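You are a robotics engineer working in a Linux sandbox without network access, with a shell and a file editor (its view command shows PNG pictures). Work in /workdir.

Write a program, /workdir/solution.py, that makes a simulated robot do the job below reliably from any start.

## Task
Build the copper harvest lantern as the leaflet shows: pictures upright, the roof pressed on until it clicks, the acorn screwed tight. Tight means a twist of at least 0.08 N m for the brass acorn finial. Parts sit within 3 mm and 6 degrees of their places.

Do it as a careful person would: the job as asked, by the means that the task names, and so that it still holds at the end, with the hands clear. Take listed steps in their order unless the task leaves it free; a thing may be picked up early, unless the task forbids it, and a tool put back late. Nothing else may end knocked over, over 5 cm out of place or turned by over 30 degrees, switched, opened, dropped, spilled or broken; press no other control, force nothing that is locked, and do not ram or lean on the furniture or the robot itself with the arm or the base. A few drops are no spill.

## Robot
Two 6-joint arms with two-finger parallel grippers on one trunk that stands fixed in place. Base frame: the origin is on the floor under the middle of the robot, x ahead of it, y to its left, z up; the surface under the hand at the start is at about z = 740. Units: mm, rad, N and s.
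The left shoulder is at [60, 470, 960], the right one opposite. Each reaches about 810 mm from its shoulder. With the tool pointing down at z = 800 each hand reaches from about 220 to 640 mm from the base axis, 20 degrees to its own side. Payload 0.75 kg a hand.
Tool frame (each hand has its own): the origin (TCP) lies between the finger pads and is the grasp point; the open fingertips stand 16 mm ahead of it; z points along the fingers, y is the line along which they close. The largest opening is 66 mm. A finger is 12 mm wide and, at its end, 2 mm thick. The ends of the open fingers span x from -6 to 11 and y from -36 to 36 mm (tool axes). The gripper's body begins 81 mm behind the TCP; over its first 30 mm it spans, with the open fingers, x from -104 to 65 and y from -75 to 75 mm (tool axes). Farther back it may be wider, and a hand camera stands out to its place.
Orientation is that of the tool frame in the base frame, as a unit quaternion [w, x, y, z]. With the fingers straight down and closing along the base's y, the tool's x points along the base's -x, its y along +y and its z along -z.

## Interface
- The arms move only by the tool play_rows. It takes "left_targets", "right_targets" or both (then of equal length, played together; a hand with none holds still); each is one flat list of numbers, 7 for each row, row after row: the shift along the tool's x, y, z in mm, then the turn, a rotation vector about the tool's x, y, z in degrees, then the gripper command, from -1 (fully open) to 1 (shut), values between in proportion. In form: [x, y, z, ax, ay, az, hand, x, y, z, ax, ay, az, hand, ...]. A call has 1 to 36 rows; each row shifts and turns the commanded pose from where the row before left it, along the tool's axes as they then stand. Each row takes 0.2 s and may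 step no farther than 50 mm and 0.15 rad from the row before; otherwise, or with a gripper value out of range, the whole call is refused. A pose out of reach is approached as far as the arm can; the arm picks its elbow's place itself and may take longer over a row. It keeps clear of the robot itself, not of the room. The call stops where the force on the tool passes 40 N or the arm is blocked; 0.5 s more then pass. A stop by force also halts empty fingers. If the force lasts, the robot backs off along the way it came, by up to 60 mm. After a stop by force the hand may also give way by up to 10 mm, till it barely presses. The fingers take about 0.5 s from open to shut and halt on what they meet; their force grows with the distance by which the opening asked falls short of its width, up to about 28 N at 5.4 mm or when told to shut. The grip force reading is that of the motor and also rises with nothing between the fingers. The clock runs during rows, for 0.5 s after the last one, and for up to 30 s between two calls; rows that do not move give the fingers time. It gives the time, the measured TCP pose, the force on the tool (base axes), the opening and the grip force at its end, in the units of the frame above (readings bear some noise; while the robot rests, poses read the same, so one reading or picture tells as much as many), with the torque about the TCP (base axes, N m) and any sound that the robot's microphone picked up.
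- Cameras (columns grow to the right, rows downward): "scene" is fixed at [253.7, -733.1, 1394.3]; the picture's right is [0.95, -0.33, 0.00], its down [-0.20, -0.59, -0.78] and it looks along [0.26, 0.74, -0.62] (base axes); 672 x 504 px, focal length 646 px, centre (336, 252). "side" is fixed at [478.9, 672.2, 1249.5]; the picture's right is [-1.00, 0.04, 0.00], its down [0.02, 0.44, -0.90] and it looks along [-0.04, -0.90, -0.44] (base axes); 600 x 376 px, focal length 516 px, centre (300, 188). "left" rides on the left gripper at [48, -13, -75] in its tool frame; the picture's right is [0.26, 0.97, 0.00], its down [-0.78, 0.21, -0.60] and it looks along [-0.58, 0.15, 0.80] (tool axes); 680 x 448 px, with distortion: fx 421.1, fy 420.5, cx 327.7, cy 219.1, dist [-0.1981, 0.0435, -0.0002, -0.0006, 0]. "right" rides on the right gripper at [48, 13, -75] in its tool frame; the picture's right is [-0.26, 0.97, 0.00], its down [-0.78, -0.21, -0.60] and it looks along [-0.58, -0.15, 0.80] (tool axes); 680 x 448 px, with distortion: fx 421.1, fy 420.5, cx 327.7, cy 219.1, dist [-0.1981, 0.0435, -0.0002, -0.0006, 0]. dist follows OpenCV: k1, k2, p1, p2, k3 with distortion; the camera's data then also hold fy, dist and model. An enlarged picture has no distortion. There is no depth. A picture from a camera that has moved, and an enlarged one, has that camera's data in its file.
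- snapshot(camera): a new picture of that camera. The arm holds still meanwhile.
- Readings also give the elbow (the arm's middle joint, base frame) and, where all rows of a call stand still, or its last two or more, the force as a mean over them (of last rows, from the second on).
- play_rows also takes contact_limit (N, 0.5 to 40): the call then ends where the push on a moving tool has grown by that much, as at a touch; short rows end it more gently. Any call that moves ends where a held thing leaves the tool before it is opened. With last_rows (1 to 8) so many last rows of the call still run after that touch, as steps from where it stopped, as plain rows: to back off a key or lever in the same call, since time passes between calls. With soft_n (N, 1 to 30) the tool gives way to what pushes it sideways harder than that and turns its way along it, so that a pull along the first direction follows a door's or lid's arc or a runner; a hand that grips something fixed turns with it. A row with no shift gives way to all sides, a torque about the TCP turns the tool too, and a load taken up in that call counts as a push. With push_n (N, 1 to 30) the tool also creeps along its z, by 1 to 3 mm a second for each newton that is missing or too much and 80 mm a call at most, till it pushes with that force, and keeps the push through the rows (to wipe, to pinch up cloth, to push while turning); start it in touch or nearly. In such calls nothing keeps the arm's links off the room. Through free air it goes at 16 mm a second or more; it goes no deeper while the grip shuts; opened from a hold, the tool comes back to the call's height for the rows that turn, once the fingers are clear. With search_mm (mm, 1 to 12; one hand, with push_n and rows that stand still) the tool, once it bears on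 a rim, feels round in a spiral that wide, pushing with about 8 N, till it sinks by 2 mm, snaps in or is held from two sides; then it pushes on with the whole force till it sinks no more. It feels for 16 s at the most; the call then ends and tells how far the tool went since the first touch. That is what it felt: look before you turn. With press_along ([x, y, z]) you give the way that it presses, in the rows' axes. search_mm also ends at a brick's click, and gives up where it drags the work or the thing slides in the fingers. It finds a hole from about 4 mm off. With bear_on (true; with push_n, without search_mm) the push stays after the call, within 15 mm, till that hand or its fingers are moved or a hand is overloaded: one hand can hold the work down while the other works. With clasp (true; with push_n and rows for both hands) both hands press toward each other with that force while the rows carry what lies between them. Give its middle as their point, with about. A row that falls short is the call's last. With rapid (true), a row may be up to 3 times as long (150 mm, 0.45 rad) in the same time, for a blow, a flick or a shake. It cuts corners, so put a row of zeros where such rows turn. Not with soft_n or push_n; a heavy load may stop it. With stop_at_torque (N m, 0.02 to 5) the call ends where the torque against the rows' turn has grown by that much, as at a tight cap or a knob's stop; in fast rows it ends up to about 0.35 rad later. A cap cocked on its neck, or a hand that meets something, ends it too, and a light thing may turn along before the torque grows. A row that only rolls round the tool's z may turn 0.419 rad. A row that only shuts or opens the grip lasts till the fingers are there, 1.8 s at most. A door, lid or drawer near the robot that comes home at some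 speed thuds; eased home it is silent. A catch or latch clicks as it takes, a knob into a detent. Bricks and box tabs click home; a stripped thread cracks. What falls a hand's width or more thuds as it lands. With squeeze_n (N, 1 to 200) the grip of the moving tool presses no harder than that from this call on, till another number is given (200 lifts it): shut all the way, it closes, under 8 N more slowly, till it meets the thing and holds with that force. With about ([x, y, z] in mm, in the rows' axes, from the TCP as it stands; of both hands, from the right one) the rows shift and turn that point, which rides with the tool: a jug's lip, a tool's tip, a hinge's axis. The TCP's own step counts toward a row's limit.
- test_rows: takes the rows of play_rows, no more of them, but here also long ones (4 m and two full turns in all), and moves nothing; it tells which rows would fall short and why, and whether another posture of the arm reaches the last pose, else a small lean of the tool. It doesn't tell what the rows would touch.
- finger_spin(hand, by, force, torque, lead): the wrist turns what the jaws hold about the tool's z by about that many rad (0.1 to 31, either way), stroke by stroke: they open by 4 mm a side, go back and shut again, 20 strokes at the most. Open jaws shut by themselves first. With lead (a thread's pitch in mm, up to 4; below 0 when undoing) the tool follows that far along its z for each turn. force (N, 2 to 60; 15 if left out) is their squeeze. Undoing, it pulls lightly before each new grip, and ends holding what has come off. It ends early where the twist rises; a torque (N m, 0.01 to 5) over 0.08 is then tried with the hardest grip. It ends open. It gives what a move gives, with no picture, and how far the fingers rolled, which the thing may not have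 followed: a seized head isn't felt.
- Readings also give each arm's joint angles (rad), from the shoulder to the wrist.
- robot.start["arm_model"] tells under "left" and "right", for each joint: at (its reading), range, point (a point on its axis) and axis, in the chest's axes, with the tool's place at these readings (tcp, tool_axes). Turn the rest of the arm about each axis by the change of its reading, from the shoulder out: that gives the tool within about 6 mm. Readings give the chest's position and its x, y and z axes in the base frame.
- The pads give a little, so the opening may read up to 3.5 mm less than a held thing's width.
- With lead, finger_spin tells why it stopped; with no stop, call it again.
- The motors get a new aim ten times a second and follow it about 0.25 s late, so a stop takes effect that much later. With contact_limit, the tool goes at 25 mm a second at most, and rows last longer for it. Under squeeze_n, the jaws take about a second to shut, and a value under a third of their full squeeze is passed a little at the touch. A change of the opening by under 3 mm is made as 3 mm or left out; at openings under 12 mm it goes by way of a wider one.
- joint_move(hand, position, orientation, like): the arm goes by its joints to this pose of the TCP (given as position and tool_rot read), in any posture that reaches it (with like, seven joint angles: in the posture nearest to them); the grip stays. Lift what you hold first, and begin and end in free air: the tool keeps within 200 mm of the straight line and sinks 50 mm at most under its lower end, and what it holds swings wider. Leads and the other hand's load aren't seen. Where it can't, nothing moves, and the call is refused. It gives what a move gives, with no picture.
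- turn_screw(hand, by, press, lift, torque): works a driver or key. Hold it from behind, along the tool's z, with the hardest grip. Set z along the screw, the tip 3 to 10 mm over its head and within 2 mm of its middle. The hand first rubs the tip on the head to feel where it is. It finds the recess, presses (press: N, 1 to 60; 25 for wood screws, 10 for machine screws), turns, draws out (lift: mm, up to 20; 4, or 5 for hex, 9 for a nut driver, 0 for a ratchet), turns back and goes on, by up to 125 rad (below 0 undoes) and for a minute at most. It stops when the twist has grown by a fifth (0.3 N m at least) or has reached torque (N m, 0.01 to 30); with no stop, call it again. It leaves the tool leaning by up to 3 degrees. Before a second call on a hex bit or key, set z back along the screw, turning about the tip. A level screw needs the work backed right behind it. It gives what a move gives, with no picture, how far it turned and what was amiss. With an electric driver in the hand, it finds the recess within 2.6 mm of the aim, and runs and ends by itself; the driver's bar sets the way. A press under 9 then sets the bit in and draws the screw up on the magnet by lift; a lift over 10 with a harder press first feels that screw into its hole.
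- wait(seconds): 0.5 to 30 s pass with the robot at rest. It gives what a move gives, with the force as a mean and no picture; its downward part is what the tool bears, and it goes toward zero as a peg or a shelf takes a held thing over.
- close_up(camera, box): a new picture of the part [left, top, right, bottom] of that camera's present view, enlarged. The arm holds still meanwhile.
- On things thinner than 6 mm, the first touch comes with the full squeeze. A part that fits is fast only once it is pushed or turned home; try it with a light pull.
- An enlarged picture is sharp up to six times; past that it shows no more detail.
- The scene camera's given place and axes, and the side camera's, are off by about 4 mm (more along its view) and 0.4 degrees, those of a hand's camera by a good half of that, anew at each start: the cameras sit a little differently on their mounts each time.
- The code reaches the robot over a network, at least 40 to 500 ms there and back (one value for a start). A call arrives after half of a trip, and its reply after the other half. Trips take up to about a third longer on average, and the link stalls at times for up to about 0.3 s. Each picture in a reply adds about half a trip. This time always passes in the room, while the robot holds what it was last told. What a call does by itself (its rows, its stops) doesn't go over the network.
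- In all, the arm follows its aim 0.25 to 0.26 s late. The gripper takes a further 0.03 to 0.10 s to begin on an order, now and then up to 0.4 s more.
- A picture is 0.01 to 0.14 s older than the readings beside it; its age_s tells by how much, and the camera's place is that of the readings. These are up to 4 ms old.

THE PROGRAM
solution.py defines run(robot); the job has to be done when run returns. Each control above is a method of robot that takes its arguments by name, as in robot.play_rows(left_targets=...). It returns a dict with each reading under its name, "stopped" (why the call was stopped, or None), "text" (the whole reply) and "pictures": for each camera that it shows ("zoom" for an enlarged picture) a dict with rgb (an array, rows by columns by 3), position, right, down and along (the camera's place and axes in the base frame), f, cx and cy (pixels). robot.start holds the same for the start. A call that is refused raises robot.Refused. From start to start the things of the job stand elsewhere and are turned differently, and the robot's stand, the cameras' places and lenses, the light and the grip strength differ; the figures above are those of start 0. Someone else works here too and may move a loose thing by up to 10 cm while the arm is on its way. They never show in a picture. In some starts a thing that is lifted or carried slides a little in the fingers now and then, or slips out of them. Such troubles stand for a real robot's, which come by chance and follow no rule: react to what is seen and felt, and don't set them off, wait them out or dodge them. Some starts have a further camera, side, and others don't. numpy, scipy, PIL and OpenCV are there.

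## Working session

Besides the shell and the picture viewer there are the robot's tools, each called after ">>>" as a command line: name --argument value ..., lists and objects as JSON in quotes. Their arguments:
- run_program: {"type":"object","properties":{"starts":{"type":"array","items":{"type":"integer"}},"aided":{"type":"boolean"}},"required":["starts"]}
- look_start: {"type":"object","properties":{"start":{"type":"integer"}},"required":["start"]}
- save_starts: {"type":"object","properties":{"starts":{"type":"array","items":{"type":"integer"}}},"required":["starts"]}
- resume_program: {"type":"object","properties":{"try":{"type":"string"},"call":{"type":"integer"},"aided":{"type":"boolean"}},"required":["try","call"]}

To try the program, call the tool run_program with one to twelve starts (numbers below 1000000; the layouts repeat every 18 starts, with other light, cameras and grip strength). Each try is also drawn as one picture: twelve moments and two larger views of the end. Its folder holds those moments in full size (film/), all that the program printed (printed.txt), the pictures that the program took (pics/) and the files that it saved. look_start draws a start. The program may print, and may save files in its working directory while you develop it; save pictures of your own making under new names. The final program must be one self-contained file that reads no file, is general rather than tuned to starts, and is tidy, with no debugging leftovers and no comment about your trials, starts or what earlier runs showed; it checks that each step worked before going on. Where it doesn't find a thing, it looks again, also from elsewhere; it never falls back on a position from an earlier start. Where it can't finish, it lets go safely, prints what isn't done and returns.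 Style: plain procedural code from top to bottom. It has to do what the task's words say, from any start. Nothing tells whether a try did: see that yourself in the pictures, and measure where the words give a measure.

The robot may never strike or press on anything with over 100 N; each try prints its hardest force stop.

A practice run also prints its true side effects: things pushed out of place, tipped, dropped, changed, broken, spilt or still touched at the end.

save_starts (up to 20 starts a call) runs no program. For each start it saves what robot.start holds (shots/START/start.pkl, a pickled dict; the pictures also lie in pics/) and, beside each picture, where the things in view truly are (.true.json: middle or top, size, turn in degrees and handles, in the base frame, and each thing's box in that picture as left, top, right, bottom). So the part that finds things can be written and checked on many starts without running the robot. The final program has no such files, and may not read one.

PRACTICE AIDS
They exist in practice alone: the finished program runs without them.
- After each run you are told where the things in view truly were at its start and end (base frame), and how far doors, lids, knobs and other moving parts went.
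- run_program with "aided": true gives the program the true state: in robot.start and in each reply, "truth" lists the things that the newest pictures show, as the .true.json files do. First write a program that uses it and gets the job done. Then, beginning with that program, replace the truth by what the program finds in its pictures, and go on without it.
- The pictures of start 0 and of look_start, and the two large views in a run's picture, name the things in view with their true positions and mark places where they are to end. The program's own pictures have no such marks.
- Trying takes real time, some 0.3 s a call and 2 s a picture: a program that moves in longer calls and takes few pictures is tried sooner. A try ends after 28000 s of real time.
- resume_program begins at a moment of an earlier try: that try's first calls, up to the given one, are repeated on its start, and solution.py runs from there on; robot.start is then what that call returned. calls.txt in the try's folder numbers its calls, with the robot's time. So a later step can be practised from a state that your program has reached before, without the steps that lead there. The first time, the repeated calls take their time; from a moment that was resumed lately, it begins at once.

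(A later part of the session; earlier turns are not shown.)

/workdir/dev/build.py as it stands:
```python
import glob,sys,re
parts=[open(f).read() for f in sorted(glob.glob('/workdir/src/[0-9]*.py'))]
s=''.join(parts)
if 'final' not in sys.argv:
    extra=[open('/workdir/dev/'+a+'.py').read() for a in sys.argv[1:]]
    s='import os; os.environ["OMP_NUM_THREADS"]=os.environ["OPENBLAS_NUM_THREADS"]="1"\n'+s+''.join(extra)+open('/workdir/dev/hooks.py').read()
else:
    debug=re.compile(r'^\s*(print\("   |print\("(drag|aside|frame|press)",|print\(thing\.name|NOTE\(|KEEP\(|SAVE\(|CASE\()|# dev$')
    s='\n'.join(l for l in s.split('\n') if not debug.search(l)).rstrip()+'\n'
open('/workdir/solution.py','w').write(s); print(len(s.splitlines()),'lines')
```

>>> run_program --starts '[167,156,162,153]'

```text
start 167: the program ran to its end; ended at 2039 s after 1124 calls; force stops 0; side effects: none; picture: runs/053_start167/film.png
truly, at the start (base frame, mm): copper lantern frame middle [407.0, 41.0, 804.0], turned -132.0 degrees; slim flameless candle middle [601.0, -100.0, 787.0], turned 83.0 degrees; red berry ring middle [374.0, 259.0, 746.0], turned -169.0 degrees; wide pumpkin pane middle [448.0, -189.0, 803.0], turned -115.0 degrees; wide pumpkin pane middle [379.0, -157.0, 803.0], turned -115.0 degrees; narrow leaf pane middle [413.0, -173.0, 803.0], turned -115.0 degrees; narrow leaf pane middle [344.0, -141.0, 803.0], turned -115.0 degrees; copper lantern roof middle [608.0, 277.0, 772.0], turned 67.0 degrees; brass acorn finial middle [576.0, 42.0, 752.0], turned -139.0 degrees; pane holder middle [398.0, -166.0, 752.0], turned -115.0 degrees
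truly, at the end (base frame, mm): copper lantern frame middle [301.0, -12.0, 804.0], turned -157.0 degrees; slim flameless candle middle [302.0, -13.0, 803.0], turned 115.0 degrees; red berry ring middle [302.0, -12.0, 768.0], turned 166.0 degrees; wide pumpkin pane middle [316.0, -45.0, 811.0], turned -157.0 degrees; wide pumpkin pane middle [288.0, 21.0, 811.0], turned -157.0 degrees; narrow leaf pane middle [257.0, -31.0, 811.0], turned -67.0 degrees; narrow leaf pane middle [346.0, 7.0, 811.0], turned 113.0 degrees; copper lantern roof middle [301.0, -12.0, 894.0], turned 23.0 degrees; brass acorn finial middle [301.0, -12.0, 936.0], turned -102.0 degrees

start 156: the program ran to its end; ended at 1516 s after 824 calls; force stops 0; side effects: none; picture: runs/053_start156/film.png
truly, at the start (base frame, mm): copper lantern frame middle [252.0, 204.0, 804.0], turned -33.0 degrees; slim flameless candle middle [456.0, 231.0, 787.0], turned -135.0 degrees; red berry ring middle [601.0, 304.0, 746.0], turned 2.0 degrees; wide pumpkin pane middle [448.0, 12.0, 803.0], turned -93.0 degrees; wide pumpkin pane middle [372.0, 15.0, 803.0], turned -93.0 degrees; narrow leaf pane middle [410.0, 13.0, 803.0], turned -93.0 degrees; narrow leaf pane middle [334.0, 17.0, 803.0], turned -93.0 degrees; copper lantern roof middle [369.0, 450.0, 772.0], turned -173.0 degrees; brass acorn finial middle [596.0, 72.0, 752.0], turned 97.0 degrees; pane holder middle [393.0, 14.0, 752.0], turned -93.0 degrees
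truly, at the end (base frame, mm): copper lantern frame middle [281.0, 200.0, 804.0], turned -35.0 degrees; slim flameless candle middle [281.0, 200.0, 803.0], turned -168.0 degrees; red berry ring middle [281.0, 200.0, 768.0], turned -152.0 degrees; wide pumpkin pane middle [261.0, 171.0, 811.0], turned 145.0 degrees; wide pumpkin pane middle [301.0, 229.0, 811.0], turned -35.0 degrees; narrow leaf pane middle [242.0, 228.0, 811.0], turned 55.0 degrees; narrow leaf pane middle [320.0, 173.0, 811.0], turned -125.0 degrees; copper lantern roof middle [281.0, 200.0, 894.0], turned 145.0 degrees; brass acorn finial middle [281.0, 200.0, 936.0], turned -98.0 degrees

start 162: the program ran to its end; ended at 2019 s after 1134 calls; force stops 0; side effects: none; picture: runs/053_start162/film.png
truly, at the start (base frame, mm): copper lantern frame middle [433.0, -64.0, 804.0], turned -108.0 degrees; slim flameless candle middle [303.0, -191.0, 787.0], turned 74.0 degrees; red berry ring middle [483.0, 68.0, 746.0], turned 41.0 degrees; wide pumpkin pane middle [543.0, -274.0, 803.0], turned -110.0 degrees; wide pumpkin pane middle [471.0, -248.0, 803.0], turned -110.0 degrees; narrow leaf pane middle [507.0, -261.0, 803.0], turned -110.0 degrees; narrow leaf pane middle [436.0, -234.0, 803.0], turned -110.0 degrees; copper lantern roof middle [625.0, 83.0, 772.0], turned -98.0 degrees; brass acorn finial middle [638.0, -207.0, 752.0], turned 47.0 degrees; pane holder middle [491.0, -255.0, 752.0], turned -110.0 degrees
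truly, at the end (base frame, mm): copper lantern frame middle [305.0, -40.0, 804.0], turned -118.0 degrees; slim flameless candle middle [305.0, -41.0, 803.0], turned -166.0 degrees; red berry ring middle [306.0, -42.0, 768.0], turned -84.0 degrees; wide pumpkin pane middle [337.0, -58.0, 811.0], turned 62.0 degrees; wide pumpkin pane middle [273.0, -24.0, 811.0], turned -118.0 degrees; narrow leaf pane middle [282.0, -83.0, 811.0], turned -28.0 degrees; narrow leaf pane middle [328.0, 2.0, 811.0], turned 152.0 degrees; copper lantern roof middle [305.0, -40.0, 894.0], turned -118.0 degrees; brass acorn finial middle [305.0, -40.0, 936.0], turned -148.0 degrees

start 153: the program ran to its end; ended at 1934 s after 1177 calls; force stops 0; side effects: none; picture: runs/053_start153/film.png
truly, at the start (base frame, mm): copper lantern frame middle [356.0, 41.0, 804.0], turned 162.0 degrees; slim flameless candle middle [510.0, 150.0, 787.0], turned 163.0 degrees; red berry ring middle [305.0, 226.0, 746.0], turned -93.0 degrees; wide pumpkin pane middle [632.0, -29.0, 803.0], turned -105.0 degrees; wide pumpkin pane middle [559.0, -9.0, 803.0], turned -105.0 degrees; narrow leaf pane middle [596.0, -19.0, 803.0], turned -105.0 degrees; narrow leaf pane middle [522.0, 1.0, 803.0], turned -105.0 degrees; copper lantern roof middle [502.0, 301.0, 772.0], turned 78.0 degrees; brass acorn finial middle [540.0, -179.0, 752.0], turned -154.0 degrees; pane holder middle [579.0, -15.0, 752.0], turned -105.0 degrees
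truly, at the end (base frame, mm): copper lantern frame middle [280.0, -105.0, 804.0], turned 154.0 degrees; slim flameless candle middle [280.0, -105.0, 803.0], turned -91.0 degrees; red berry ring middle [281.0, -105.0, 768.0], turned 178.0 degrees; wide pumpkin pane middle [265.0, -137.0, 811.0], turned 154.0 degrees; wide pumpkin pane middle [297.0, -73.0, 811.0], turned -26.0 degrees; narrow leaf pane middle [237.0, -83.0, 811.0], turned -116.0 degrees; narrow leaf pane middle [323.0, -126.0, 811.0], turned -116.0 degrees; copper lantern roof middle [280.0, -105.0, 894.0], turned 154.0 degrees; brass acorn finial middle [280.0, -105.0, 936.0], turned 60.0 degrees
```

```bash
cd /workdir && cp keep/final_048.py solution.py; for f in runs/053_*/log.txt; do echo $f; sed -n '/DROP on stud/,$p' $f | grep -v "table:" | sed -E 's/(stroke [0-9]+) .* (([0-9.]+ ){4}\[)/\1 .. \2/' | cut -c1-130 | head -30; done
```

```text
runs/053_start153/log.txt
[857] DROP on stud [ 0.48  0.05  7.79  0.11 -0.07  0.05]
[862] Trouble: staged slip.
[899]    seated acorn [-0.52 -0.22  5.79 -0.06  0.29  0.64] 0.84 0.75 0.27 6.27 | 0.68 1.18 | 0.74 0.99
[899]    seated acorn [-0.72  0.08  3.11 -0.12  0.14  0.25] 0.84 0.76 0.54 1.78 | 0.72 0.97
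[899]    seated acorn [-0.72  0.08  0.1  -0.12  0.14  0.26] 0.84 0.76 0.73 0.98
[903]    look acorn [-0.73 -0.94 -0.27  0.01  0.06  0.1 ] 0.74 0.75 3 0.75 0.96
[922]    started -0.1 | -0.1 | -0.5 | -0.5 | -0.7
[922]    stroke 0  [-0.12  0.82 82.49] 0.0
[947]    stroke 19 .. 0.06 0.07 0.09 0.13 [-0.33  3.12 82.33] -0.01
[971]    stroke 37 .. 0.07 0.08 0.08 0.09 [-0.99  3.75 82.93] -0.01
[995]    stroke 55 .. 0.09 0.04 0.08 0.04 [-1.03  5.46 82.85] -0.04
[1007] Trouble: staged loss.
[1044]    find again frame 0.92 [ 280.   -101.8   740.06] table
[1044]    seated acorn [ 0.13 -3.68 -0.05 -0.06  0.05  0.08] 0.75 0.75 0.47 2.27 | 0.71 1.02
[1048]    look acorn [ 0.01 -4.15 -0.09  0.16 -0.   -0.42] 0.76 0.75 3 0.67 1.27 | 0.76 0.84
[1075]    stroke 73 .. 0.08 0.10 0.07 0.07 [-0.96  3.78 80.37] -0.01
[1105]    stroke 91 .. 0.12 0.11 0.07 0.10 [-1.1   4.32 83.12] 0.0
[1133]    stroke 109 .. 0.13 0.12 0.09 0.16 [-0.9   4.45 80.22] 0.03
[1144]    stroke 113 0.18 0.21 0.24 0.27 [-1.04  4.4  79.69] 0.15
[1177]    find again frame 0.83 [ 278.35 -105.11  740.16] table
[1177]    lantern moved [ 0.15  3.7   0.09 -0.21 -0.08 -2.06]
[1177]    seated acorn [-0.22  0.11  0.34 -0.07  0.12  0.28] 0.84 0.74 0.85 1.00 | 0.72 0.96
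[1177] The lantern is built.
[1177] cpu 139
runs/053_start156/log.txt
[510] DROP on stud [ 0.24  0.24  7.18  0.32 -0.24  0.13]
[515] Trouble: staged slip.
[553]    seated acorn [ 0.75  0.76  6.24  0.06 -0.06  0.2 ] 0.8 0.74 0.42 2.33 | 0.63 1.27 | 0.71 0.97
[553]    seated acorn [ 0.74  0.76  3.16  0.05 -0.09  0.26] 0.81 0.74 0.61 1.47 | 0.74 0.88
[553]    seated acorn [ 0.73  0.74  0.13  0.02 -0.07  0.27] 0.81 0.74 0.70 0.97
[557]    look acorn [ 0.86  0.23 -0.54 -0.1  -0.09 -0.4 ] 0.81 0.73 3 0.75 0.96
[572]    started -0.1 | -0.3 | -0.4 | -0.6 | -0.7
[572]    stroke 0  [ 0.11  0.77 84.25] 0.0
[596]    stroke 18 .. 0.09 0.08 0.07 0.09 [-0.8   0.19 83.72] -0.03
[621]    stroke 37 .. 0.11 0.12 0.07 0.11 [-1.16  0.21 83.19] -0.02
[646]    stroke 56 .. 0.06 0.18 0.11 0.12 [-1.94  0.01 82.98] 0.02
[658] Trouble: staged loss.
[696]    find again frame 0.92 [283.64 198.79 741.06] table
[696]    seated acorn [ 1.39 -0.02 -0.63 -0.04 -0.03 -0.14] 0.83 0.73 0.73 1.03
[700]    look acorn [ 1.74  0.26 -1.51  0.13 -0.02  0.04] 0.8 0.71 3 0.72 1.04
[726]    stroke 75 .. 0.15 0.14 0.15 0.17 [-1.23 -1.01 80.04] 0.03
[755]    stroke 94 .. 0.17 0.15 0.16 0.16 [-1.03 -1.   80.19] 0.04
[780]    stroke 113 .. 0.11 0.18 0.18 0.26 [-0.94 -0.93 79.81] 0.09
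[790]    stroke 115 0.26 0.49 [-0.08 -1.61 79.08] 0.22
[824]    find again frame 0.89 [282.93 198.74 741.05] table
[824]    lantern moved [ 0.56  0.45 -0.02 -0.01  0.01 -0.91]
[824]    seated acorn [ 0.28  0.15  0.8  -0.02 -0.06  0.14] 0.8 0.74 0.84 1.01 | 0.70 1.06
[824] The lantern is built.
[824] cpu 86
runs/053_start162/log.txt
[598] DROP on stud [ 0.25  0.27  5.68  0.09 -0.24  0.04]
[603] Trouble: staged slip.
[640]    seated acorn [ 0.6   0.31  0.68 -0.08 -0.11  0.02] 0.2 0.11 0.22 0.94
[640]    seated acorn [ 0.07 -0.39  0.58 -0.03  0.01  0.01] 0.13 0.01 0.13 1.04
[640]    seated acorn [ 0.11 -0.29 -2.48  0.   -0.01 -0.01] 0.13 0.01 0.09 2.26 | 0.13 0.89
[640]    find again acorn 0.48 [ 225.03 -255.93  754.42] table
[668]    seated acorn [ 0.62  0.34  0.54 -0.11 -0.12  0.01] 0.2 0.11 0.28 1.50 | 0.34 1.51 | 0.42 1.04 | 0.20 2.29 | 0.32 1.24 | 0
[668]    seated acorn [ 0.04 -0.34  0.56 -0.03  0.01  0.02] 0.13 0.01 0.13 1.02
[668]    seated acorn [ 0.11 -0.3  -2.48 -0.   -0.01  0.  ] 0.13 0.01 0.09 2.57 | 0.14 0.81
[668]    find again acorn 0.59 [ 224.89 -255.83  754.45] table
[668] aside acorn right 30 30 [ 414.4  -396.42  754.3 ] 16.87
[672]    look acorn [-0.16 -0.45  0.25 -1.21 -0.01 -0.14] 0.82 0.76 3 0.58 1.03 | 0.44 1.74 | 0.60 1.00 | 0.75 0.99
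[678]    look acorn [-0.09 -0.27  0.   -0.5  -0.01 -0.06] 0.78 0.7 3 0.71 0.96
[682]    took 29.6 [-0.73 -0.03  0.62  0.27  0.03 -0.17] [31.9 26.5 28.7]
[687]    load [-1.42 -0.17  0.97  0.25 -1.71 -0.91] 0.73 right 0.74 side 0.55 0.74 1.05
[687]    put share 1.0 32
[690]    set down [-2.05  0.32 -0.02 -0.13  0.2   0.04]
[698]    look acorn [ 0.05  3.87 -0.94  2.93 -0.01  0.35] 0.7 0.65 2 0.31 4.54 | 0.65 1.00
[698] aside acorn right 10 10 [ 542.02 -182.02  754.3 ] 10.72
[701]    look acorn [-0.06 -0.05 -0.04  0.5  -0.01  0.06] 0.71 0.59 2 0.61 0.95
[705]    look acorn [-0.09 -0.01  0.17 -0.26 -0.01 -0.03] 0.68 0.63 2 0.64 0.95
[714]    took 25.6 [-0.74  1.17  0.28 -0.17  0.1  -0.11] 
[719]    load [-1.13 -0.01 -0.16 -0.45 -0.69  0.01] 0.67 right 0.66 side 0.60 0.63 1.17 | 0.68 1.01
[719]    put share 1.0 11
[723]    set down [-1.26 -1.93 -0.58 -0.12 -0.02 -0.28]
[732]    look acorn [-0.15 -5.39  0.32 -1.94  0.   -0.23] 0.87 0.71 3 0.29 6.14 | 0.70 1.03
[732] aside acorn right 40 57 [ 620. -320.  740.] 11.54
[736]    look acorn [-0.05 -0.17 -0.15  0.32 -0.01  0.04] 0.88 0.74 3 0.74 0.95
[742]    look acorn [-0.07  0.18  0.11  0.36 -0.01  0.04] 0.87 0.77 3 0.77 0.97
[748]    took 25.6 [-0.35 -0.03  0.85  0.11  0.   -0.05] 
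runs/053_start167/log.txt
[809] DROP on stud [-0.25 -2.17 11.54 -0.18 -0.12  0.23]
[814] Trouble: staged slip.
[851]    seated acorn [ 1.11 -0.03  5.11  0.12 -0.06  0.17] 0.78 0.59 0.41 3.29 | 0.75 1.04
[851]    seated acorn [ 1.11  0.    2.18  0.2  -0.07  0.19] 0.78 0.59 0.69 1.31 | 0.79 0.94
[855]    look acorn [ 1.17 -0.14  2.12 -0.13  0.02 -0.22] 0.67 0.75 3 0.51 1.98 | 0.72 0.97
[874]    started -0.3 | -0.3 | -0.5 | -0.7 | -0.9
[874]    stroke 0  [ 0.43  1.07 82.05] 0.0
[898]    stroke 18 .. 0.08 0.10 0.09 0.10 [ 0.24  1.96 83.04] -0.0
[928]    stroke 36 .. 0.09 0.13 0.12 0.09 [ 2.06  2.34 81.38] 0.01
[952]    stroke 54 .. 0.13 0.10 0.12 0.07 [ 3.31  2.96 80.75] -0.0
[958] Trouble: staged loss.
[997]    find again frame 0.92 [293.09 -14.17 741.16] table
[997]    seated acorn [-3.2  -2.96 -1.24  0.1  -0.02  0.29] 0.76 0.6 0.30 6.70 | 0.77 0.96
[1001]    look acorn [-3.26 -3.03 -1.33  0.02 -0.02  0.09] 0.71 0.82 3 0.52 2.35 | 0.80 0.98
[1026]    stroke 72 .. 0.08 0.12 0.10 0.10 [ 0.79 -0.29 78.85] 0.01
[1053]    stroke 91 .. 0.14 0.09 0.11 0.12 [ 1.95 -1.37 80.7 ] 0.01
[1077]    stroke 109 .. 0.10 0.09 0.13 0.10 [ 1.55 -1.05 79.73] 0.01
[1090]    stroke 113 0.19 0.23 0.25 0.38 [ 2.35 -1.06 78.06] 0.19
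[1124]    find again frame 0.85 [295.   -13.32 741.19] table
[1124]    lantern moved [  2.06  -0.33   0.03   0.04  -0.05 -10.29]
[1124]    seated acorn [ 0.49  0.27 -0.14 -0.19 -0.04 -0.07] 0.78 0.63 0.83 1.01 | 0.77 1.01
[1124] The lantern is built.
[1124] cpu 145
```

```bash
cd /workdir && python3 dev/build.py final && python3 dev/lint.py && python3 -m py_compile solution.py && diff keep/final_048.py solution.py; cp solution.py keep/final_054.py; rm -rf keep/src_054; cp -r src keep/src_054; md5sum solution.py; ls runs | tail -3
```

```text
2506 lines
unused top: []
meet_robot shadows {'robot'}
attrs never read: []
489c489
<                   astray=False, seat=None, home=None, stops=[])
---
>                   astray=False, hand=None, seat=None, home=None, stops=[])
1703a1704
> ON_STUD = (0, 3, 6)
1839,1842c1840,1844
<         place = things["frame"].pose @ thing.seat
<         if sits_at(best_views(moved(thing, place), views, 4), thing, place):
<             thing.pose, thing.where, thing.astray = place, "lantern", False
<             return
---
>         for height in ON_STUD if thing.kind == "acorn" else [0]:
>             place = shift(z=height) @ things["frame"].pose @ thing.seat
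>             if sits_at(best_views(moved(thing, place), views, 4), thing, place):
>                 thing.pose, thing.where, thing.astray = place, "lantern", False
>                 return
2245c2247,2248
<     arm, seat, thing.seat = plan.arm, seats[plan.choice], inverse(things["frame"].pose) @ plan.goal
---
>     arm, seat = plan.arm, seats[plan.choice]
>     thing.hand, thing.seat = arm, inverse(things["frame"].pose) @ plan.goal
2358a2362,2371
> def start_thread(arm, acorn):
>     """Gives the acorn a first stroke, bearing down a little so that its thread takes."""
>     landed, press = tool_pose(arm)[2, 3], 3.0
>     for _ in range(5):
>         expect_free(play(arm, [arm.aim @ shift(z=press)]))
>         expect_free(roll(arm, 0.4 * STROKE_END, 0.1))
>         press = 2.5 * (tool_pose(arm)[2, 3] > landed + 0.2)
>     acorn.threaded = True
> 
> 
2360c2373
<     """Sets the acorn on the stud and gives it a first stroke, bearing down a little so that its thread takes."""
---
>     """Sets the acorn on the stud and starts it on the thread."""
2361a2375
>     acorn.threaded, acorn.twists = False, []
2373,2377c2387
<     landed, press = acorn.pose[2, 3], 3.0
<     for _ in range(5):
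<         expect_free(play(arm, [arm.aim @ shift(z=press)]))
<         expect_free(roll(arm, 0.4 * STROKE_END, 0.1))
<         press = 2.5 * (acorn.pose[2, 3] > landed + 0.2)
---
>     start_thread(arm, acorn)
2379d2388
<     acorn.hand, acorn.twists = arm, []
2422a2432,2433
>         if not acorn.threaded:
>             start_thread(arm, acorn)
740c2cdedb177b4e1a2049b441f1a0a3  solution.py
053_start156
053_start162
053_start167
```

```bash
cd /workdir; md5sum solution.py; wc -l solution.py; python3 -m py_compile solution.py && echo ok; ls | head -50
```

```text
740c2cdedb177b4e1a2049b441f1a0a3  solution.py
2506 solution.py
ok
__pycache__
dev
keep
pics
runs
shots
solution.py
src
start0
```

>>> run_program --starts '[179,180,181,182,183,184,185,186,187,188,189,190]'

```text
start 179: the program ran to its end; ended at 1621 s after 854 calls; force stops 0; side effects: none; picture: runs/054_start179/film.png
truly, at the start (base frame, mm): copper lantern frame middle [409.0, 48.0, 804.0], turned -67.0 degrees; slim flameless candle middle [581.0, -10.0, 787.0], turned 112.0 degrees; red berry ring middle [357.0, 366.0, 746.0], turned -91.0 degrees; wide pumpkin pane middle [636.0, -117.0, 803.0], turned -67.0 degrees; wide pumpkin pane middle [565.0, -146.0, 803.0], turned -67.0 degrees; narrow leaf pane middle [600.0, -131.0, 803.0], turned -67.0 degrees; narrow leaf pane middle [530.0, -160.0, 803.0], turned -67.0 degrees; copper lantern roof middle [593.0, 282.0, 772.0], turned -39.0 degrees; brass acorn finial middle [596.0, 115.0, 752.0], turned -169.0 degrees
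truly, at the end (base frame, mm): copper lantern frame middle [297.0, -19.0, 804.0], turned -88.0 degrees; slim flameless candle middle [297.0, -18.0, 803.0], turned -10.0 degrees; red berry ring middle [297.0, -20.0, 768.0], turned 161.0 degrees; wide pumpkin pane middle [260.0, -20.0, 811.0], turned -88.0 degrees; wide pumpkin pane middle [332.0, -18.0, 811.0], turned -88.0 degrees; narrow leaf pane middle [298.0, -67.0, 811.0], turned 2.0 degrees; narrow leaf pane middle [295.0, 29.0, 811.0], turned -178.0 degrees; copper lantern roof middle [297.0, -19.0, 894.0], turned -88.0 degrees; brass acorn finial middle [297.0, -19.0, 936.0], turned 150.0 degrees
The lantern is built.

start 180: the program ran to its end; ended at 1352 s after 847 calls; force stops 0; side effects: none; picture: runs/054_start180/film.png
truly, at the start (base frame, mm): copper lantern frame middle [433.0, -64.0, 804.0], turned -108.0 degrees; slim flameless candle middle [303.0, -191.0, 787.0], turned 74.0 degrees; red berry ring middle [483.0, 68.0, 746.0], turned 41.0 degrees; wide pumpkin pane middle [543.0, -274.0, 803.0], turned -110.0 degrees; wide pumpkin pane middle [471.0, -248.0, 803.0], turned -110.0 degrees; narrow leaf pane middle [507.0, -261.0, 803.0], turned -110.0 degrees; narrow leaf pane middle [436.0, -234.0, 803.0], turned -110.0 degrees; copper lantern roof middle [625.0, 83.0, 772.0], turned -98.0 degrees; brass acorn finial middle [638.0, -207.0, 752.0], turned 47.0 degrees; pane holder middle [491.0, -255.0, 752.0], turned -110.0 degrees
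truly, at the end (base frame, mm): copper lantern frame middle [305.0, -30.0, 804.0], turned -114.0 degrees; slim flameless candle middle [305.0, -30.0, 803.0], turned -156.0 degrees; red berry ring middle [305.0, -29.0, 768.0], turned -74.0 degrees; wide pumpkin pane middle [338.0, -45.0, 811.0], turned 66.0 degrees; wide pumpkin pane middle [273.0, -15.0, 811.0], turned -114.0 degrees; narrow leaf pane middle [285.0, -73.0, 811.0], turned -24.0 degrees; narrow leaf pane middle [325.0, 14.0, 811.0], turned -24.0 degrees; copper lantern roof middle [305.0, -30.0, 894.0], turned -114.0 degrees; brass acorn finial middle [305.0, -30.0, 936.0], turned -6.0 degrees
The lantern is built.

start 181: the program ran to its end; ended at 1422 s after 839 calls; force stops 0; side effects: none; picture: runs/054_start181/film.png
truly, at the start (base frame, mm): copper lantern frame middle [458.0, 52.0, 804.0], turned -42.0 degrees; slim flameless candle middle [276.0, 93.0, 787.0], turned -42.0 degrees; red berry ring middle [551.0, 213.0, 746.0], turned 6.0 degrees; wide pumpkin pane middle [588.0, -102.0, 803.0], turned -81.0 degrees; wide pumpkin pane middle [513.0, -113.0, 803.0], turned -81.0 degrees; narrow leaf pane middle [550.0, -107.0, 803.0], turned -81.0 degrees; narrow leaf pane middle [475.0, -119.0, 803.0], turned -81.0 degrees; copper lantern roof middle [536.0, 405.0, 772.0], turned -162.0 degrees; brass acorn finial middle [579.0, 22.0, 752.0], turned 39.0 degrees; pane holder middle [534.0, -110.0, 752.0], turned -81.0 degrees
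truly, at the end (base frame, mm): copper lantern frame middle [295.0, -26.0, 804.0], turned -43.0 degrees; slim flameless candle middle [295.0, -26.0, 803.0], turned -9.0 degrees; red berry ring middle [295.0, -26.0, 768.0], turned -142.0 degrees; wide pumpkin pane middle [270.0, -53.0, 811.0], turned 137.0 degrees; wide pumpkin pane middle [319.0, 0.0, 811.0], turned 137.0 degrees; narrow leaf pane middle [330.0, -59.0, 811.0], turned 47.0 degrees; narrow leaf pane middle [259.0, 6.0, 811.0], turned 47.0 degrees; copper lantern roof middle [295.0, -26.0, 894.0], turned 137.0 degrees; brass acorn finial middle [295.0, -26.0, 936.0], turned 158.0 degrees
The lantern is built.

start 182: the program ran to its end; ended at 1254 s after 836 calls; force stops 0; side effects: none; picture: runs/054_start182/film.png
truly, at the start (base frame, mm): copper lantern frame middle [476.0, 32.0, 804.0], turned 67.0 degrees; slim flameless candle middle [333.0, 217.0, 787.0], turned -83.0 degrees; red berry ring middle [333.0, -15.0, 746.0], turned -74.0 degrees; wide pumpkin pane middle [471.0, -141.0, 803.0], turned -97.0 degrees; wide pumpkin pane middle [396.0, -133.0, 803.0], turned -97.0 degrees; narrow leaf pane middle [433.0, -137.0, 803.0], turned -97.0 degrees; narrow leaf pane middle [358.0, -128.0, 803.0], turned -97.0 degrees; copper lantern roof middle [485.0, 267.0, 772.0], turned 151.0 degrees; brass acorn finial middle [574.0, -119.0, 752.0], turned 55.0 degrees; pane holder middle [417.0, -135.0, 752.0], turned -97.0 degrees
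truly, at the end (base frame, mm): copper lantern frame middle [291.0, -28.0, 804.0], turned 63.0 degrees; slim flameless candle middle [291.0, -28.0, 803.0], turned 162.0 degrees; red berry ring middle [291.0, -29.0, 768.0], turned -152.0 degrees; wide pumpkin pane middle [259.0, -12.0, 811.0], turned 63.0 degrees; wide pumpkin pane middle [323.0, -45.0, 811.0], turned -117.0 degrees; narrow leaf pane middle [269.0, -71.0, 811.0], turned -27.0 degrees; narrow leaf pane middle [313.0, 15.0, 811.0], turned 153.0 degrees; copper lantern roof middle [291.0, -28.0, 894.0], turned 63.0 degrees; brass acorn finial middle [291.0, -28.0, 936.0], turned 10.0 degrees
The lantern is built.

start 183: the program ran to its end; ended at 1386 s after 769 calls; force stops 0; side effects: none; picture: runs/054_start183/film.png
truly, at the start (base frame, mm): copper lantern frame middle [329.0, 78.0, 804.0], turned 114.0 degrees; slim flameless candle middle [545.0, -132.0, 787.0], turned 30.0 degrees; red berry ring middle [403.0, -146.0, 746.0], turned -143.0 degrees; wide pumpkin pane middle [606.0, -299.0, 803.0], turned -99.0 degrees; wide pumpkin pane middle [531.0, -288.0, 803.0], turned -99.0 degrees; narrow leaf pane middle [568.0, -293.0, 803.0], turned -99.0 degrees; narrow leaf pane middle [493.0, -282.0, 803.0], turned -99.0 degrees; copper lantern roof middle [556.0, 107.0, 772.0], turned -75.0 degrees; brass acorn finial middle [464.0, -45.0, 752.0], turned -86.0 degrees; pane holder middle [551.0, -291.0, 752.0], turned -99.0 degrees; lantern leaflet middle [758.0, -168.0, 873.0], turned -88.0 degrees
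truly, at the end (base frame, mm): copper lantern frame middle [286.0, -24.0, 804.0], turned 105.0 degrees; slim flameless candle middle [286.0, -24.0, 803.0], turned 90.0 degrees; red berry ring middle [286.0, -24.0, 768.0], turned 36.0 degrees; wide pumpkin pane middle [251.0, -34.0, 811.0], turned -75.0 degrees; wide pumpkin pane middle [321.0, -16.0, 811.0], turned -75.0 degrees; narrow leaf pane middle [298.0, -71.0, 811.0], turned 15.0 degrees; narrow leaf pane middle [274.0, 22.0, 811.0], turned -165.0 degrees; copper lantern roof middle [286.0, -24.0, 894.0], turned -75.0 degrees; brass acorn finial middle [286.0, -24.0, 936.0], turned -119.0 degrees
The lantern is built.

start 184: the program ran to its end; ended at 1449 s after 889 calls; force stops 0; side effects: none; picture: runs/054_start184/film.png
truly, at the start (base frame, mm): copper lantern frame middle [586.0, -120.0, 804.0], turned 34.0 degrees; slim flameless candle middle [446.0, -115.0, 787.0], turned -41.0 degrees; red berry ring middle [356.0, 189.0, 746.0], turned -36.0 degrees; wide pumpkin pane middle [579.0, -284.0, 803.0], turned -74.0 degrees; wide pumpkin pane middle [506.0, -304.0, 803.0], turned -74.0 degrees; narrow leaf pane middle [542.0, -294.0, 803.0], turned -74.0 degrees; narrow leaf pane middle [469.0, -315.0, 803.0], turned -74.0 degrees; copper lantern roof middle [541.0, 175.0, 772.0], turned 152.0 degrees; brass acorn finial middle [418.0, 7.0, 752.0], turned -177.0 degrees; pane holder middle [526.0, -299.0, 752.0], turned -74.0 degrees
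truly, at the end (base frame, mm): copper lantern frame middle [300.0, -51.0, 804.0], turned 22.0 degrees; slim flameless candle middle [300.0, -52.0, 803.0], turned -24.0 degrees; red berry ring middle [301.0, -51.0, 768.0], turned 51.0 degrees; wide pumpkin pane middle [286.0, -18.0, 811.0], turned 22.0 degrees; wide pumpkin pane middle [314.0, -85.0, 811.0], turned 22.0 degrees; narrow leaf pane middle [256.0, -70.0, 811.0], turned -68.0 degrees; narrow leaf pane middle [345.0, -33.0, 811.0], turned -68.0 degrees; copper lantern roof middle [300.0, -51.0, 894.0], turned -158.0 degrees; brass acorn finial middle [300.0, -51.0, 936.0], turned 128.0 degrees
The lantern is built.

start 185: the program ran to its end; ended at 1495 s after 893 calls; force stops 0; side effects: none; picture: runs/054_start185/film.png
truly, at the start (base frame, mm): copper lantern frame middle [407.0, 41.0, 804.0], turned -132.0 degrees; slim flameless candle middle [601.0, -100.0, 787.0], turned 83.0 degrees; red berry ring middle [374.0, 259.0, 746.0], turned -169.0 degrees; wide pumpkin pane middle [448.0, -189.0, 803.0], turned -115.0 degrees; wide pumpkin pane middle [379.0, -157.0, 803.0], turned -115.0 degrees; narrow leaf pane middle [413.0, -173.0, 803.0], turned -115.0 degrees; narrow leaf pane middle [344.0, -141.0, 803.0], turned -115.0 degrees; copper lantern roof middle [608.0, 277.0, 772.0], turned 67.0 degrees; brass acorn finial middle [576.0, 42.0, 752.0], turned -139.0 degrees; pane holder middle [398.0, -166.0, 752.0], turned -115.0 degrees
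truly, at the end (base frame, mm): copper lantern frame middle [295.0, -12.0, 804.0], turned -147.0 degrees; slim flameless candle middle [295.0, -13.0, 803.0], turned -10.0 degrees; red berry ring middle [295.0, -14.0, 768.0], turned -126.0 degrees; wide pumpkin pane middle [316.0, -42.0, 811.0], turned -147.0 degrees; wide pumpkin pane middle [276.0, 18.0, 811.0], turned -147.0 degrees; narrow leaf pane middle [255.0, -39.0, 811.0], turned -57.0 degrees; narrow leaf pane middle [335.0, 14.0, 811.0], turned 123.0 degrees; copper lantern roof middle [295.0, -12.0, 894.0], turned 34.0 degrees; brass acorn finial middle [295.0, -12.0, 936.0], turned -97.0 degrees
The lantern is built.

start 186: the program ran to its end; ended at 1210 s after 815 calls; force stops 0; side effects: none; picture: runs/054_start186/film.png
truly, at the start (base frame, mm): copper lantern frame middle [501.0, 47.0, 804.0], turned -84.0 degrees; slim flameless candle middle [566.0, -207.0, 787.0], turned 51.0 degrees; red berry ring middle [495.0, 190.0, 746.0], turned -21.0 degrees; wide pumpkin pane middle [457.0, -183.0, 803.0], turned -77.0 degrees; wide pumpkin pane middle [383.0, -200.0, 803.0], turned -77.0 degrees; narrow leaf pane middle [420.0, -192.0, 803.0], turned -77.0 degrees; narrow leaf pane middle [346.0, -209.0, 803.0], turned -77.0 degrees; copper lantern roof middle [360.0, 67.0, 772.0], turned 82.0 degrees; brass acorn finial middle [430.0, -75.0, 752.0], turned -124.0 degrees; pane holder middle [403.0, -196.0, 752.0], turned -77.0 degrees
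truly, at the end (base frame, mm): copper lantern frame middle [289.0, -22.0, 804.0], turned -89.0 degrees; slim flameless candle middle [290.0, -22.0, 803.0], turned 136.0 degrees; red berry ring middle [289.0, -22.0, 768.0], turned -125.0 degrees; wide pumpkin pane middle [253.0, -23.0, 811.0], turned 91.0 degrees; wide pumpkin pane middle [325.0, -22.0, 811.0], turned -89.0 degrees; narrow leaf pane middle [290.0, -71.0, 811.0], turned 1.0 degrees; narrow leaf pane middle [289.0, 26.0, 811.0], turned 1.0 degrees; copper lantern roof middle [289.0, -22.0, 894.0], turned -89.0 degrees; brass acorn finial middle [289.0, -22.0, 936.0], turned 34.0 degrees
The lantern is built.

start 187: the program ran to its end; ended at 1481 s after 823 calls; force stops 0; side effects: none; picture: runs/054_start187/film.png
truly, at the start (base frame, mm): copper lantern frame middle [331.0, 145.0, 804.0], turned 14.0 degrees; slim flameless candle middle [593.0, 433.0, 787.0], turned 77.0 degrees; red berry ring middle [382.0, 301.0, 746.0], turned -141.0 degrees; wide pumpkin pane middle [531.0, -104.0, 803.0], turned -124.0 degrees; wide pumpkin pane middle [468.0, -61.0, 803.0], turned -124.0 degrees; narrow leaf pane middle [499.0, -82.0, 803.0], turned -124.0 degrees; narrow leaf pane middle [437.0, -39.0, 803.0], turned -124.0 degrees; copper lantern roof middle [554.0, 260.0, 772.0], turned -117.0 degrees; brass acorn finial middle [597.0, 118.0, 752.0], turned -15.0 degrees; pane holder middle [485.0, -73.0, 752.0], turned -124.0 degrees
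truly, at the end (base frame, mm): copper lantern frame middle [302.0, -28.0, 804.0], turned -21.0 degrees; slim flameless candle middle [302.0, -28.0, 803.0], turned 59.0 degrees; red berry ring middle [301.0, -29.0, 768.0], turned -66.0 degrees; wide pumpkin pane middle [290.0, -61.0, 811.0], turned 159.0 degrees; wide pumpkin pane middle [314.0, 6.0, 811.0], turned 159.0 degrees; narrow leaf pane middle [257.0, -11.0, 811.0], turned -111.0 degrees; narrow leaf pane middle [347.0, -45.0, 811.0], turned -111.0 degrees; copper lantern roof middle [302.0, -28.0, 894.0], turned 159.0 degrees; brass acorn finial middle [302.0, -28.0, 936.0], turned -105.0 degrees
The lantern is built.

start 188: the program ran to its end; ended at 1458 s after 784 calls; force stops 0; side effects: none; picture: runs/054_start188/film.png
truly, at the start (base frame, mm): copper lantern frame middle [641.0, 336.0, 804.0], turned 30.0 degrees; slim flameless candle middle [640.0, -31.0, 787.0], turned 99.0 degrees; red berry ring middle [454.0, 206.0, 746.0], turned -143.0 degrees; wide pumpkin pane middle [533.0, -150.0, 803.0], turned -92.0 degrees; wide pumpkin pane middle [457.0, -148.0, 803.0], turned -92.0 degrees; narrow leaf pane middle [495.0, -149.0, 803.0], turned -92.0 degrees; narrow leaf pane middle [419.0, -147.0, 803.0], turned -92.0 degrees; copper lantern roof middle [382.0, 51.0, 772.0], turned -4.0 degrees; brass acorn finial middle [371.0, 248.0, 752.0], turned 92.0 degrees
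truly, at the end (base frame, mm): copper lantern frame middle [294.0, -28.0, 804.0], turned 31.0 degrees; slim flameless candle middle [295.0, -29.0, 803.0], turned -58.0 degrees; red berry ring middle [294.0, -28.0, 768.0], turned -46.0 degrees; wide pumpkin pane middle [313.0, -59.0, 811.0], turned 31.0 degrees; wide pumpkin pane middle [276.0, 3.0, 811.0], turned 31.0 degrees; narrow leaf pane middle [253.0, -53.0, 811.0], turned -59.0 degrees; narrow leaf pane middle [336.0, -4.0, 811.0], turned 121.0 degrees; copper lantern roof middle [294.0, -28.0, 894.0], turned 31.0 degrees; brass acorn finial middle [294.0, -28.0, 936.0], turned 169.0 degrees
The lantern is built.

start 189: the program ran to its end; ended at 1480 s after 1013 calls; force stops 0; side effects: none; picture: runs/054_start189/film.png
truly, at the start (base frame, mm): copper lantern frame middle [356.0, 41.0, 804.0], turned 162.0 degrees; slim flameless candle middle [510.0, 150.0, 787.0], turned 163.0 degrees; red berry ring middle [305.0, 226.0, 746.0], turned -93.0 degrees; wide pumpkin pane middle [632.0, -29.0, 803.0], turned -105.0 degrees; wide pumpkin pane middle [559.0, -9.0, 803.0], turned -105.0 degrees; narrow leaf pane middle [596.0, -19.0, 803.0], turned -105.0 degrees; narrow leaf pane middle [522.0, 1.0, 803.0], turned -105.0 degrees; copper lantern roof middle [502.0, 301.0, 772.0], turned 78.0 degrees; brass acorn finial middle [540.0, -179.0, 752.0], turned -154.0 degrees; pane holder middle [579.0, -15.0, 752.0], turned -105.0 degrees
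truly, at the end (base frame, mm): copper lantern frame middle [294.0, -102.0, 804.0], turned 142.0 degrees; slim flameless candle middle [295.0, -102.0, 803.0], turned 9.0 degrees; red berry ring middle [294.0, -103.0, 768.0], turned -151.0 degrees; wide pumpkin pane middle [273.0, -130.0, 811.0], turned 142.0 degrees; wide pumpkin pane middle [316.0, -73.0, 811.0], turned -38.0 degrees; narrow leaf pane middle [256.0, -73.0, 811.0], turned -128.0 degrees; narrow leaf pane middle [332.0, -130.0, 811.0], turned -127.0 degrees; copper lantern roof middle [294.0, -102.0, 894.0], turned 142.0 degrees; brass acorn finial middle [294.0, -102.0, 936.0], turned -71.0 degrees
The lantern is built.

start 190: the program ran to its end; ended at 1533 s after 883 calls; force stops 0; side effects: none; picture: runs/054_start190/film.png
truly, at the start (base frame, mm): copper lantern frame middle [550.0, -1.0, 804.0], turned -77.0 degrees; slim flameless candle middle [424.0, 32.0, 787.0], turned 144.0 degrees; red berry ring middle [435.0, 136.0, 746.0], turned -27.0 degrees; wide pumpkin pane middle [481.0, -189.0, 803.0], turned -75.0 degrees; wide pumpkin pane middle [407.0, -209.0, 803.0], turned -75.0 degrees; narrow leaf pane middle [444.0, -199.0, 803.0], turned -75.0 degrees; narrow leaf pane middle [371.0, -219.0, 803.0], turned -75.0 degrees; copper lantern roof middle [504.0, 331.0, 772.0], turned -144.0 degrees; brass acorn finial middle [358.0, -66.0, 752.0], turned -127.0 degrees; pane holder middle [428.0, -203.0, 752.0], turned -75.0 degrees
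truly, at the end (base frame, mm): copper lantern frame middle [300.0, -28.0, 804.0], turned -84.0 degrees; slim flameless candle middle [300.0, -28.0, 803.0], turned -66.0 degrees; red berry ring middle [299.0, -28.0, 768.0], turned -157.0 degrees; wide pumpkin pane middle [263.0, -32.0, 811.0], turned 96.0 degrees; wide pumpkin pane middle [335.0, -24.0, 811.0], turned -84.0 degrees; narrow leaf pane middle [304.0, -76.0, 811.0], turned 6.0 degrees; narrow leaf pane middle [295.0, 19.0, 811.0], turned 6.0 degrees; copper lantern roof middle [300.0, -28.0, 894.0], turned 96.0 degrees; brass acorn finial middle [300.0, -28.0, 936.0], turned -148.0 degrees
Trouble: the acorn is not where it was.
The lantern is built.
```

```bash
cd /workdir; md5sum solution.py; for s in 179 180 181 182 183 184 185 186 187 188 189 190; do echo "== $s"; cat runs/054_start$s/printed.txt; grep -c -i "left the tool" runs/054_start$s/calls.txt; grep -i -c "thud" runs/054_start$s/calls.txt; grep -i -c "click" runs/054_start$s/calls.txt; done; ls runs/054_start190; tail -30 runs/054_start190/calls.txt | cut -c1-260
```

```text
740c2cdedb177b4e1a2049b441f1a0a3  solution.py
== 179
The lantern is built.
0
0
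0
== 180
The lantern is built.
0
0
0
== 181
The lantern is built.
0
0
0
== 182
The lantern is built.
0
0
0
== 183
The lantern is built.
0
0
0
== 184
The lantern is built.
0
0
0
== 185
The lantern is built.
0
0
0
== 186
The lantern is built.
0
0
0
== 187
The lantern is built.
0
0
0
== 188
The lantern is built.
0
0
0
== 189
The lantern is built.
0
0
0
== 190
Trouble: the acorn is not where it was.
The lantern is built.
0
0
0
calls.txt
film
film.png
pics
printed.txt
solution.py
854 1440.6 s play_rows
855 1446.3 s play_rows
856 1446.6 s snapshot
857 1447.0 s snapshot
858 1455.1 s play_rows
859 1455.4 s snapshot
860 1459.2 s play_rows
861 1459.4 s snapshot
862 1465.9 s play_rows
863 1466.2 s snapshot
864 1469.0 s play_rows
865 1469.2 s snapshot
866 1476.7 s play_rows
867 1477.0 s snapshot
868 1483.6 s play_rows
869 1483.9 s snapshot
870 1489.8 s play_rows
871 1498.1 s play_rows
872 1498.3 s snapshot
873 1502.2 s play_rows
874 1502.4 s snapshot
875 1508.9 s play_rows
876 1509.2 s snapshot
877 1512.0 s play_rows
878 1512.3 s snapshot
879 1519.5 s play_rows
880 1519.8 s snapshot
881 1526.9 s play_rows
882 1527.2 s snapshot
883 1532.4 s play_rows
```

View /workdir/runs/054_start190/film.png

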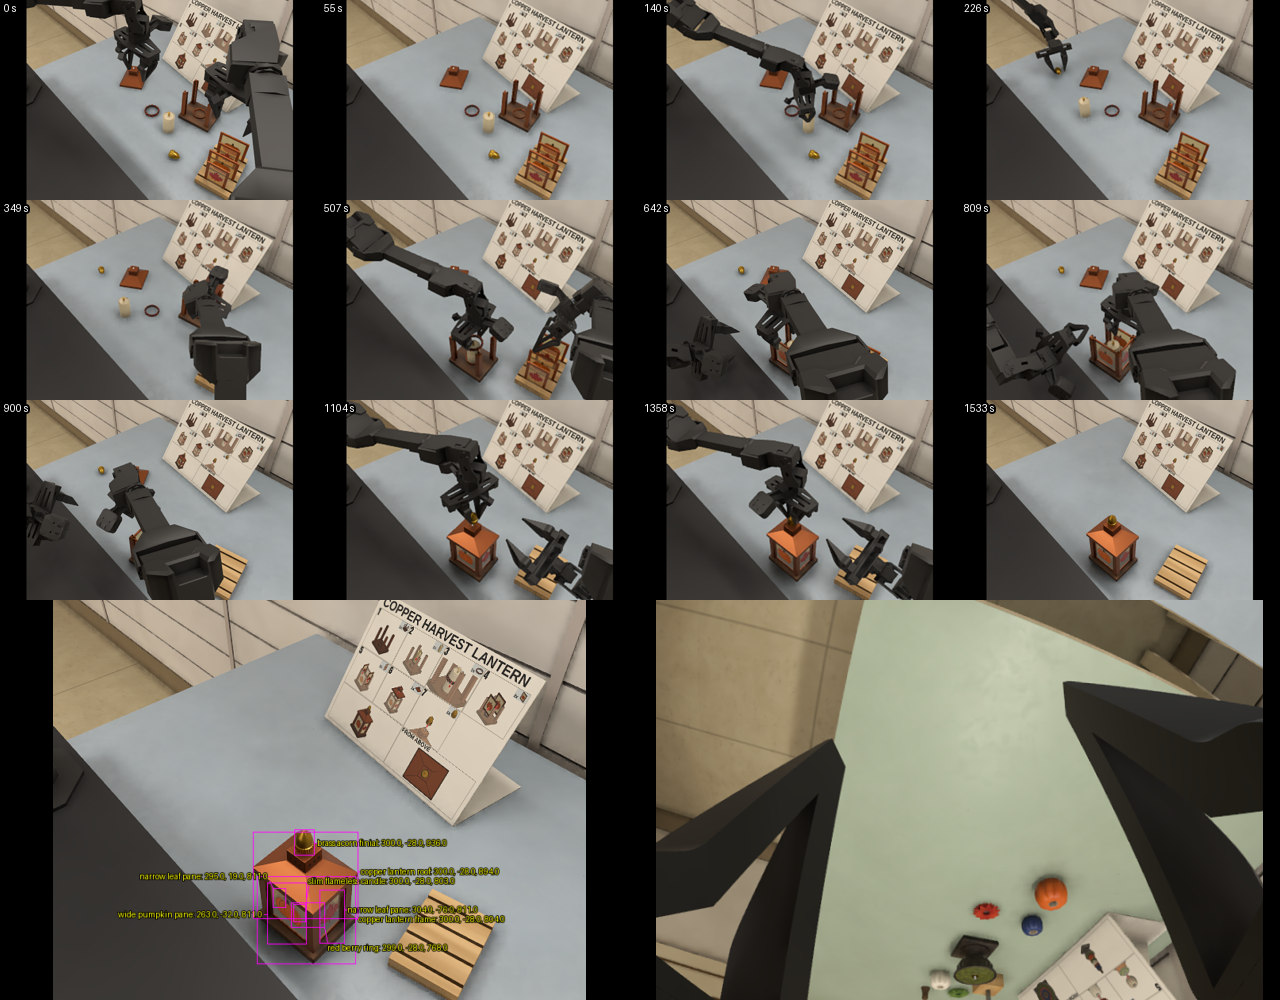

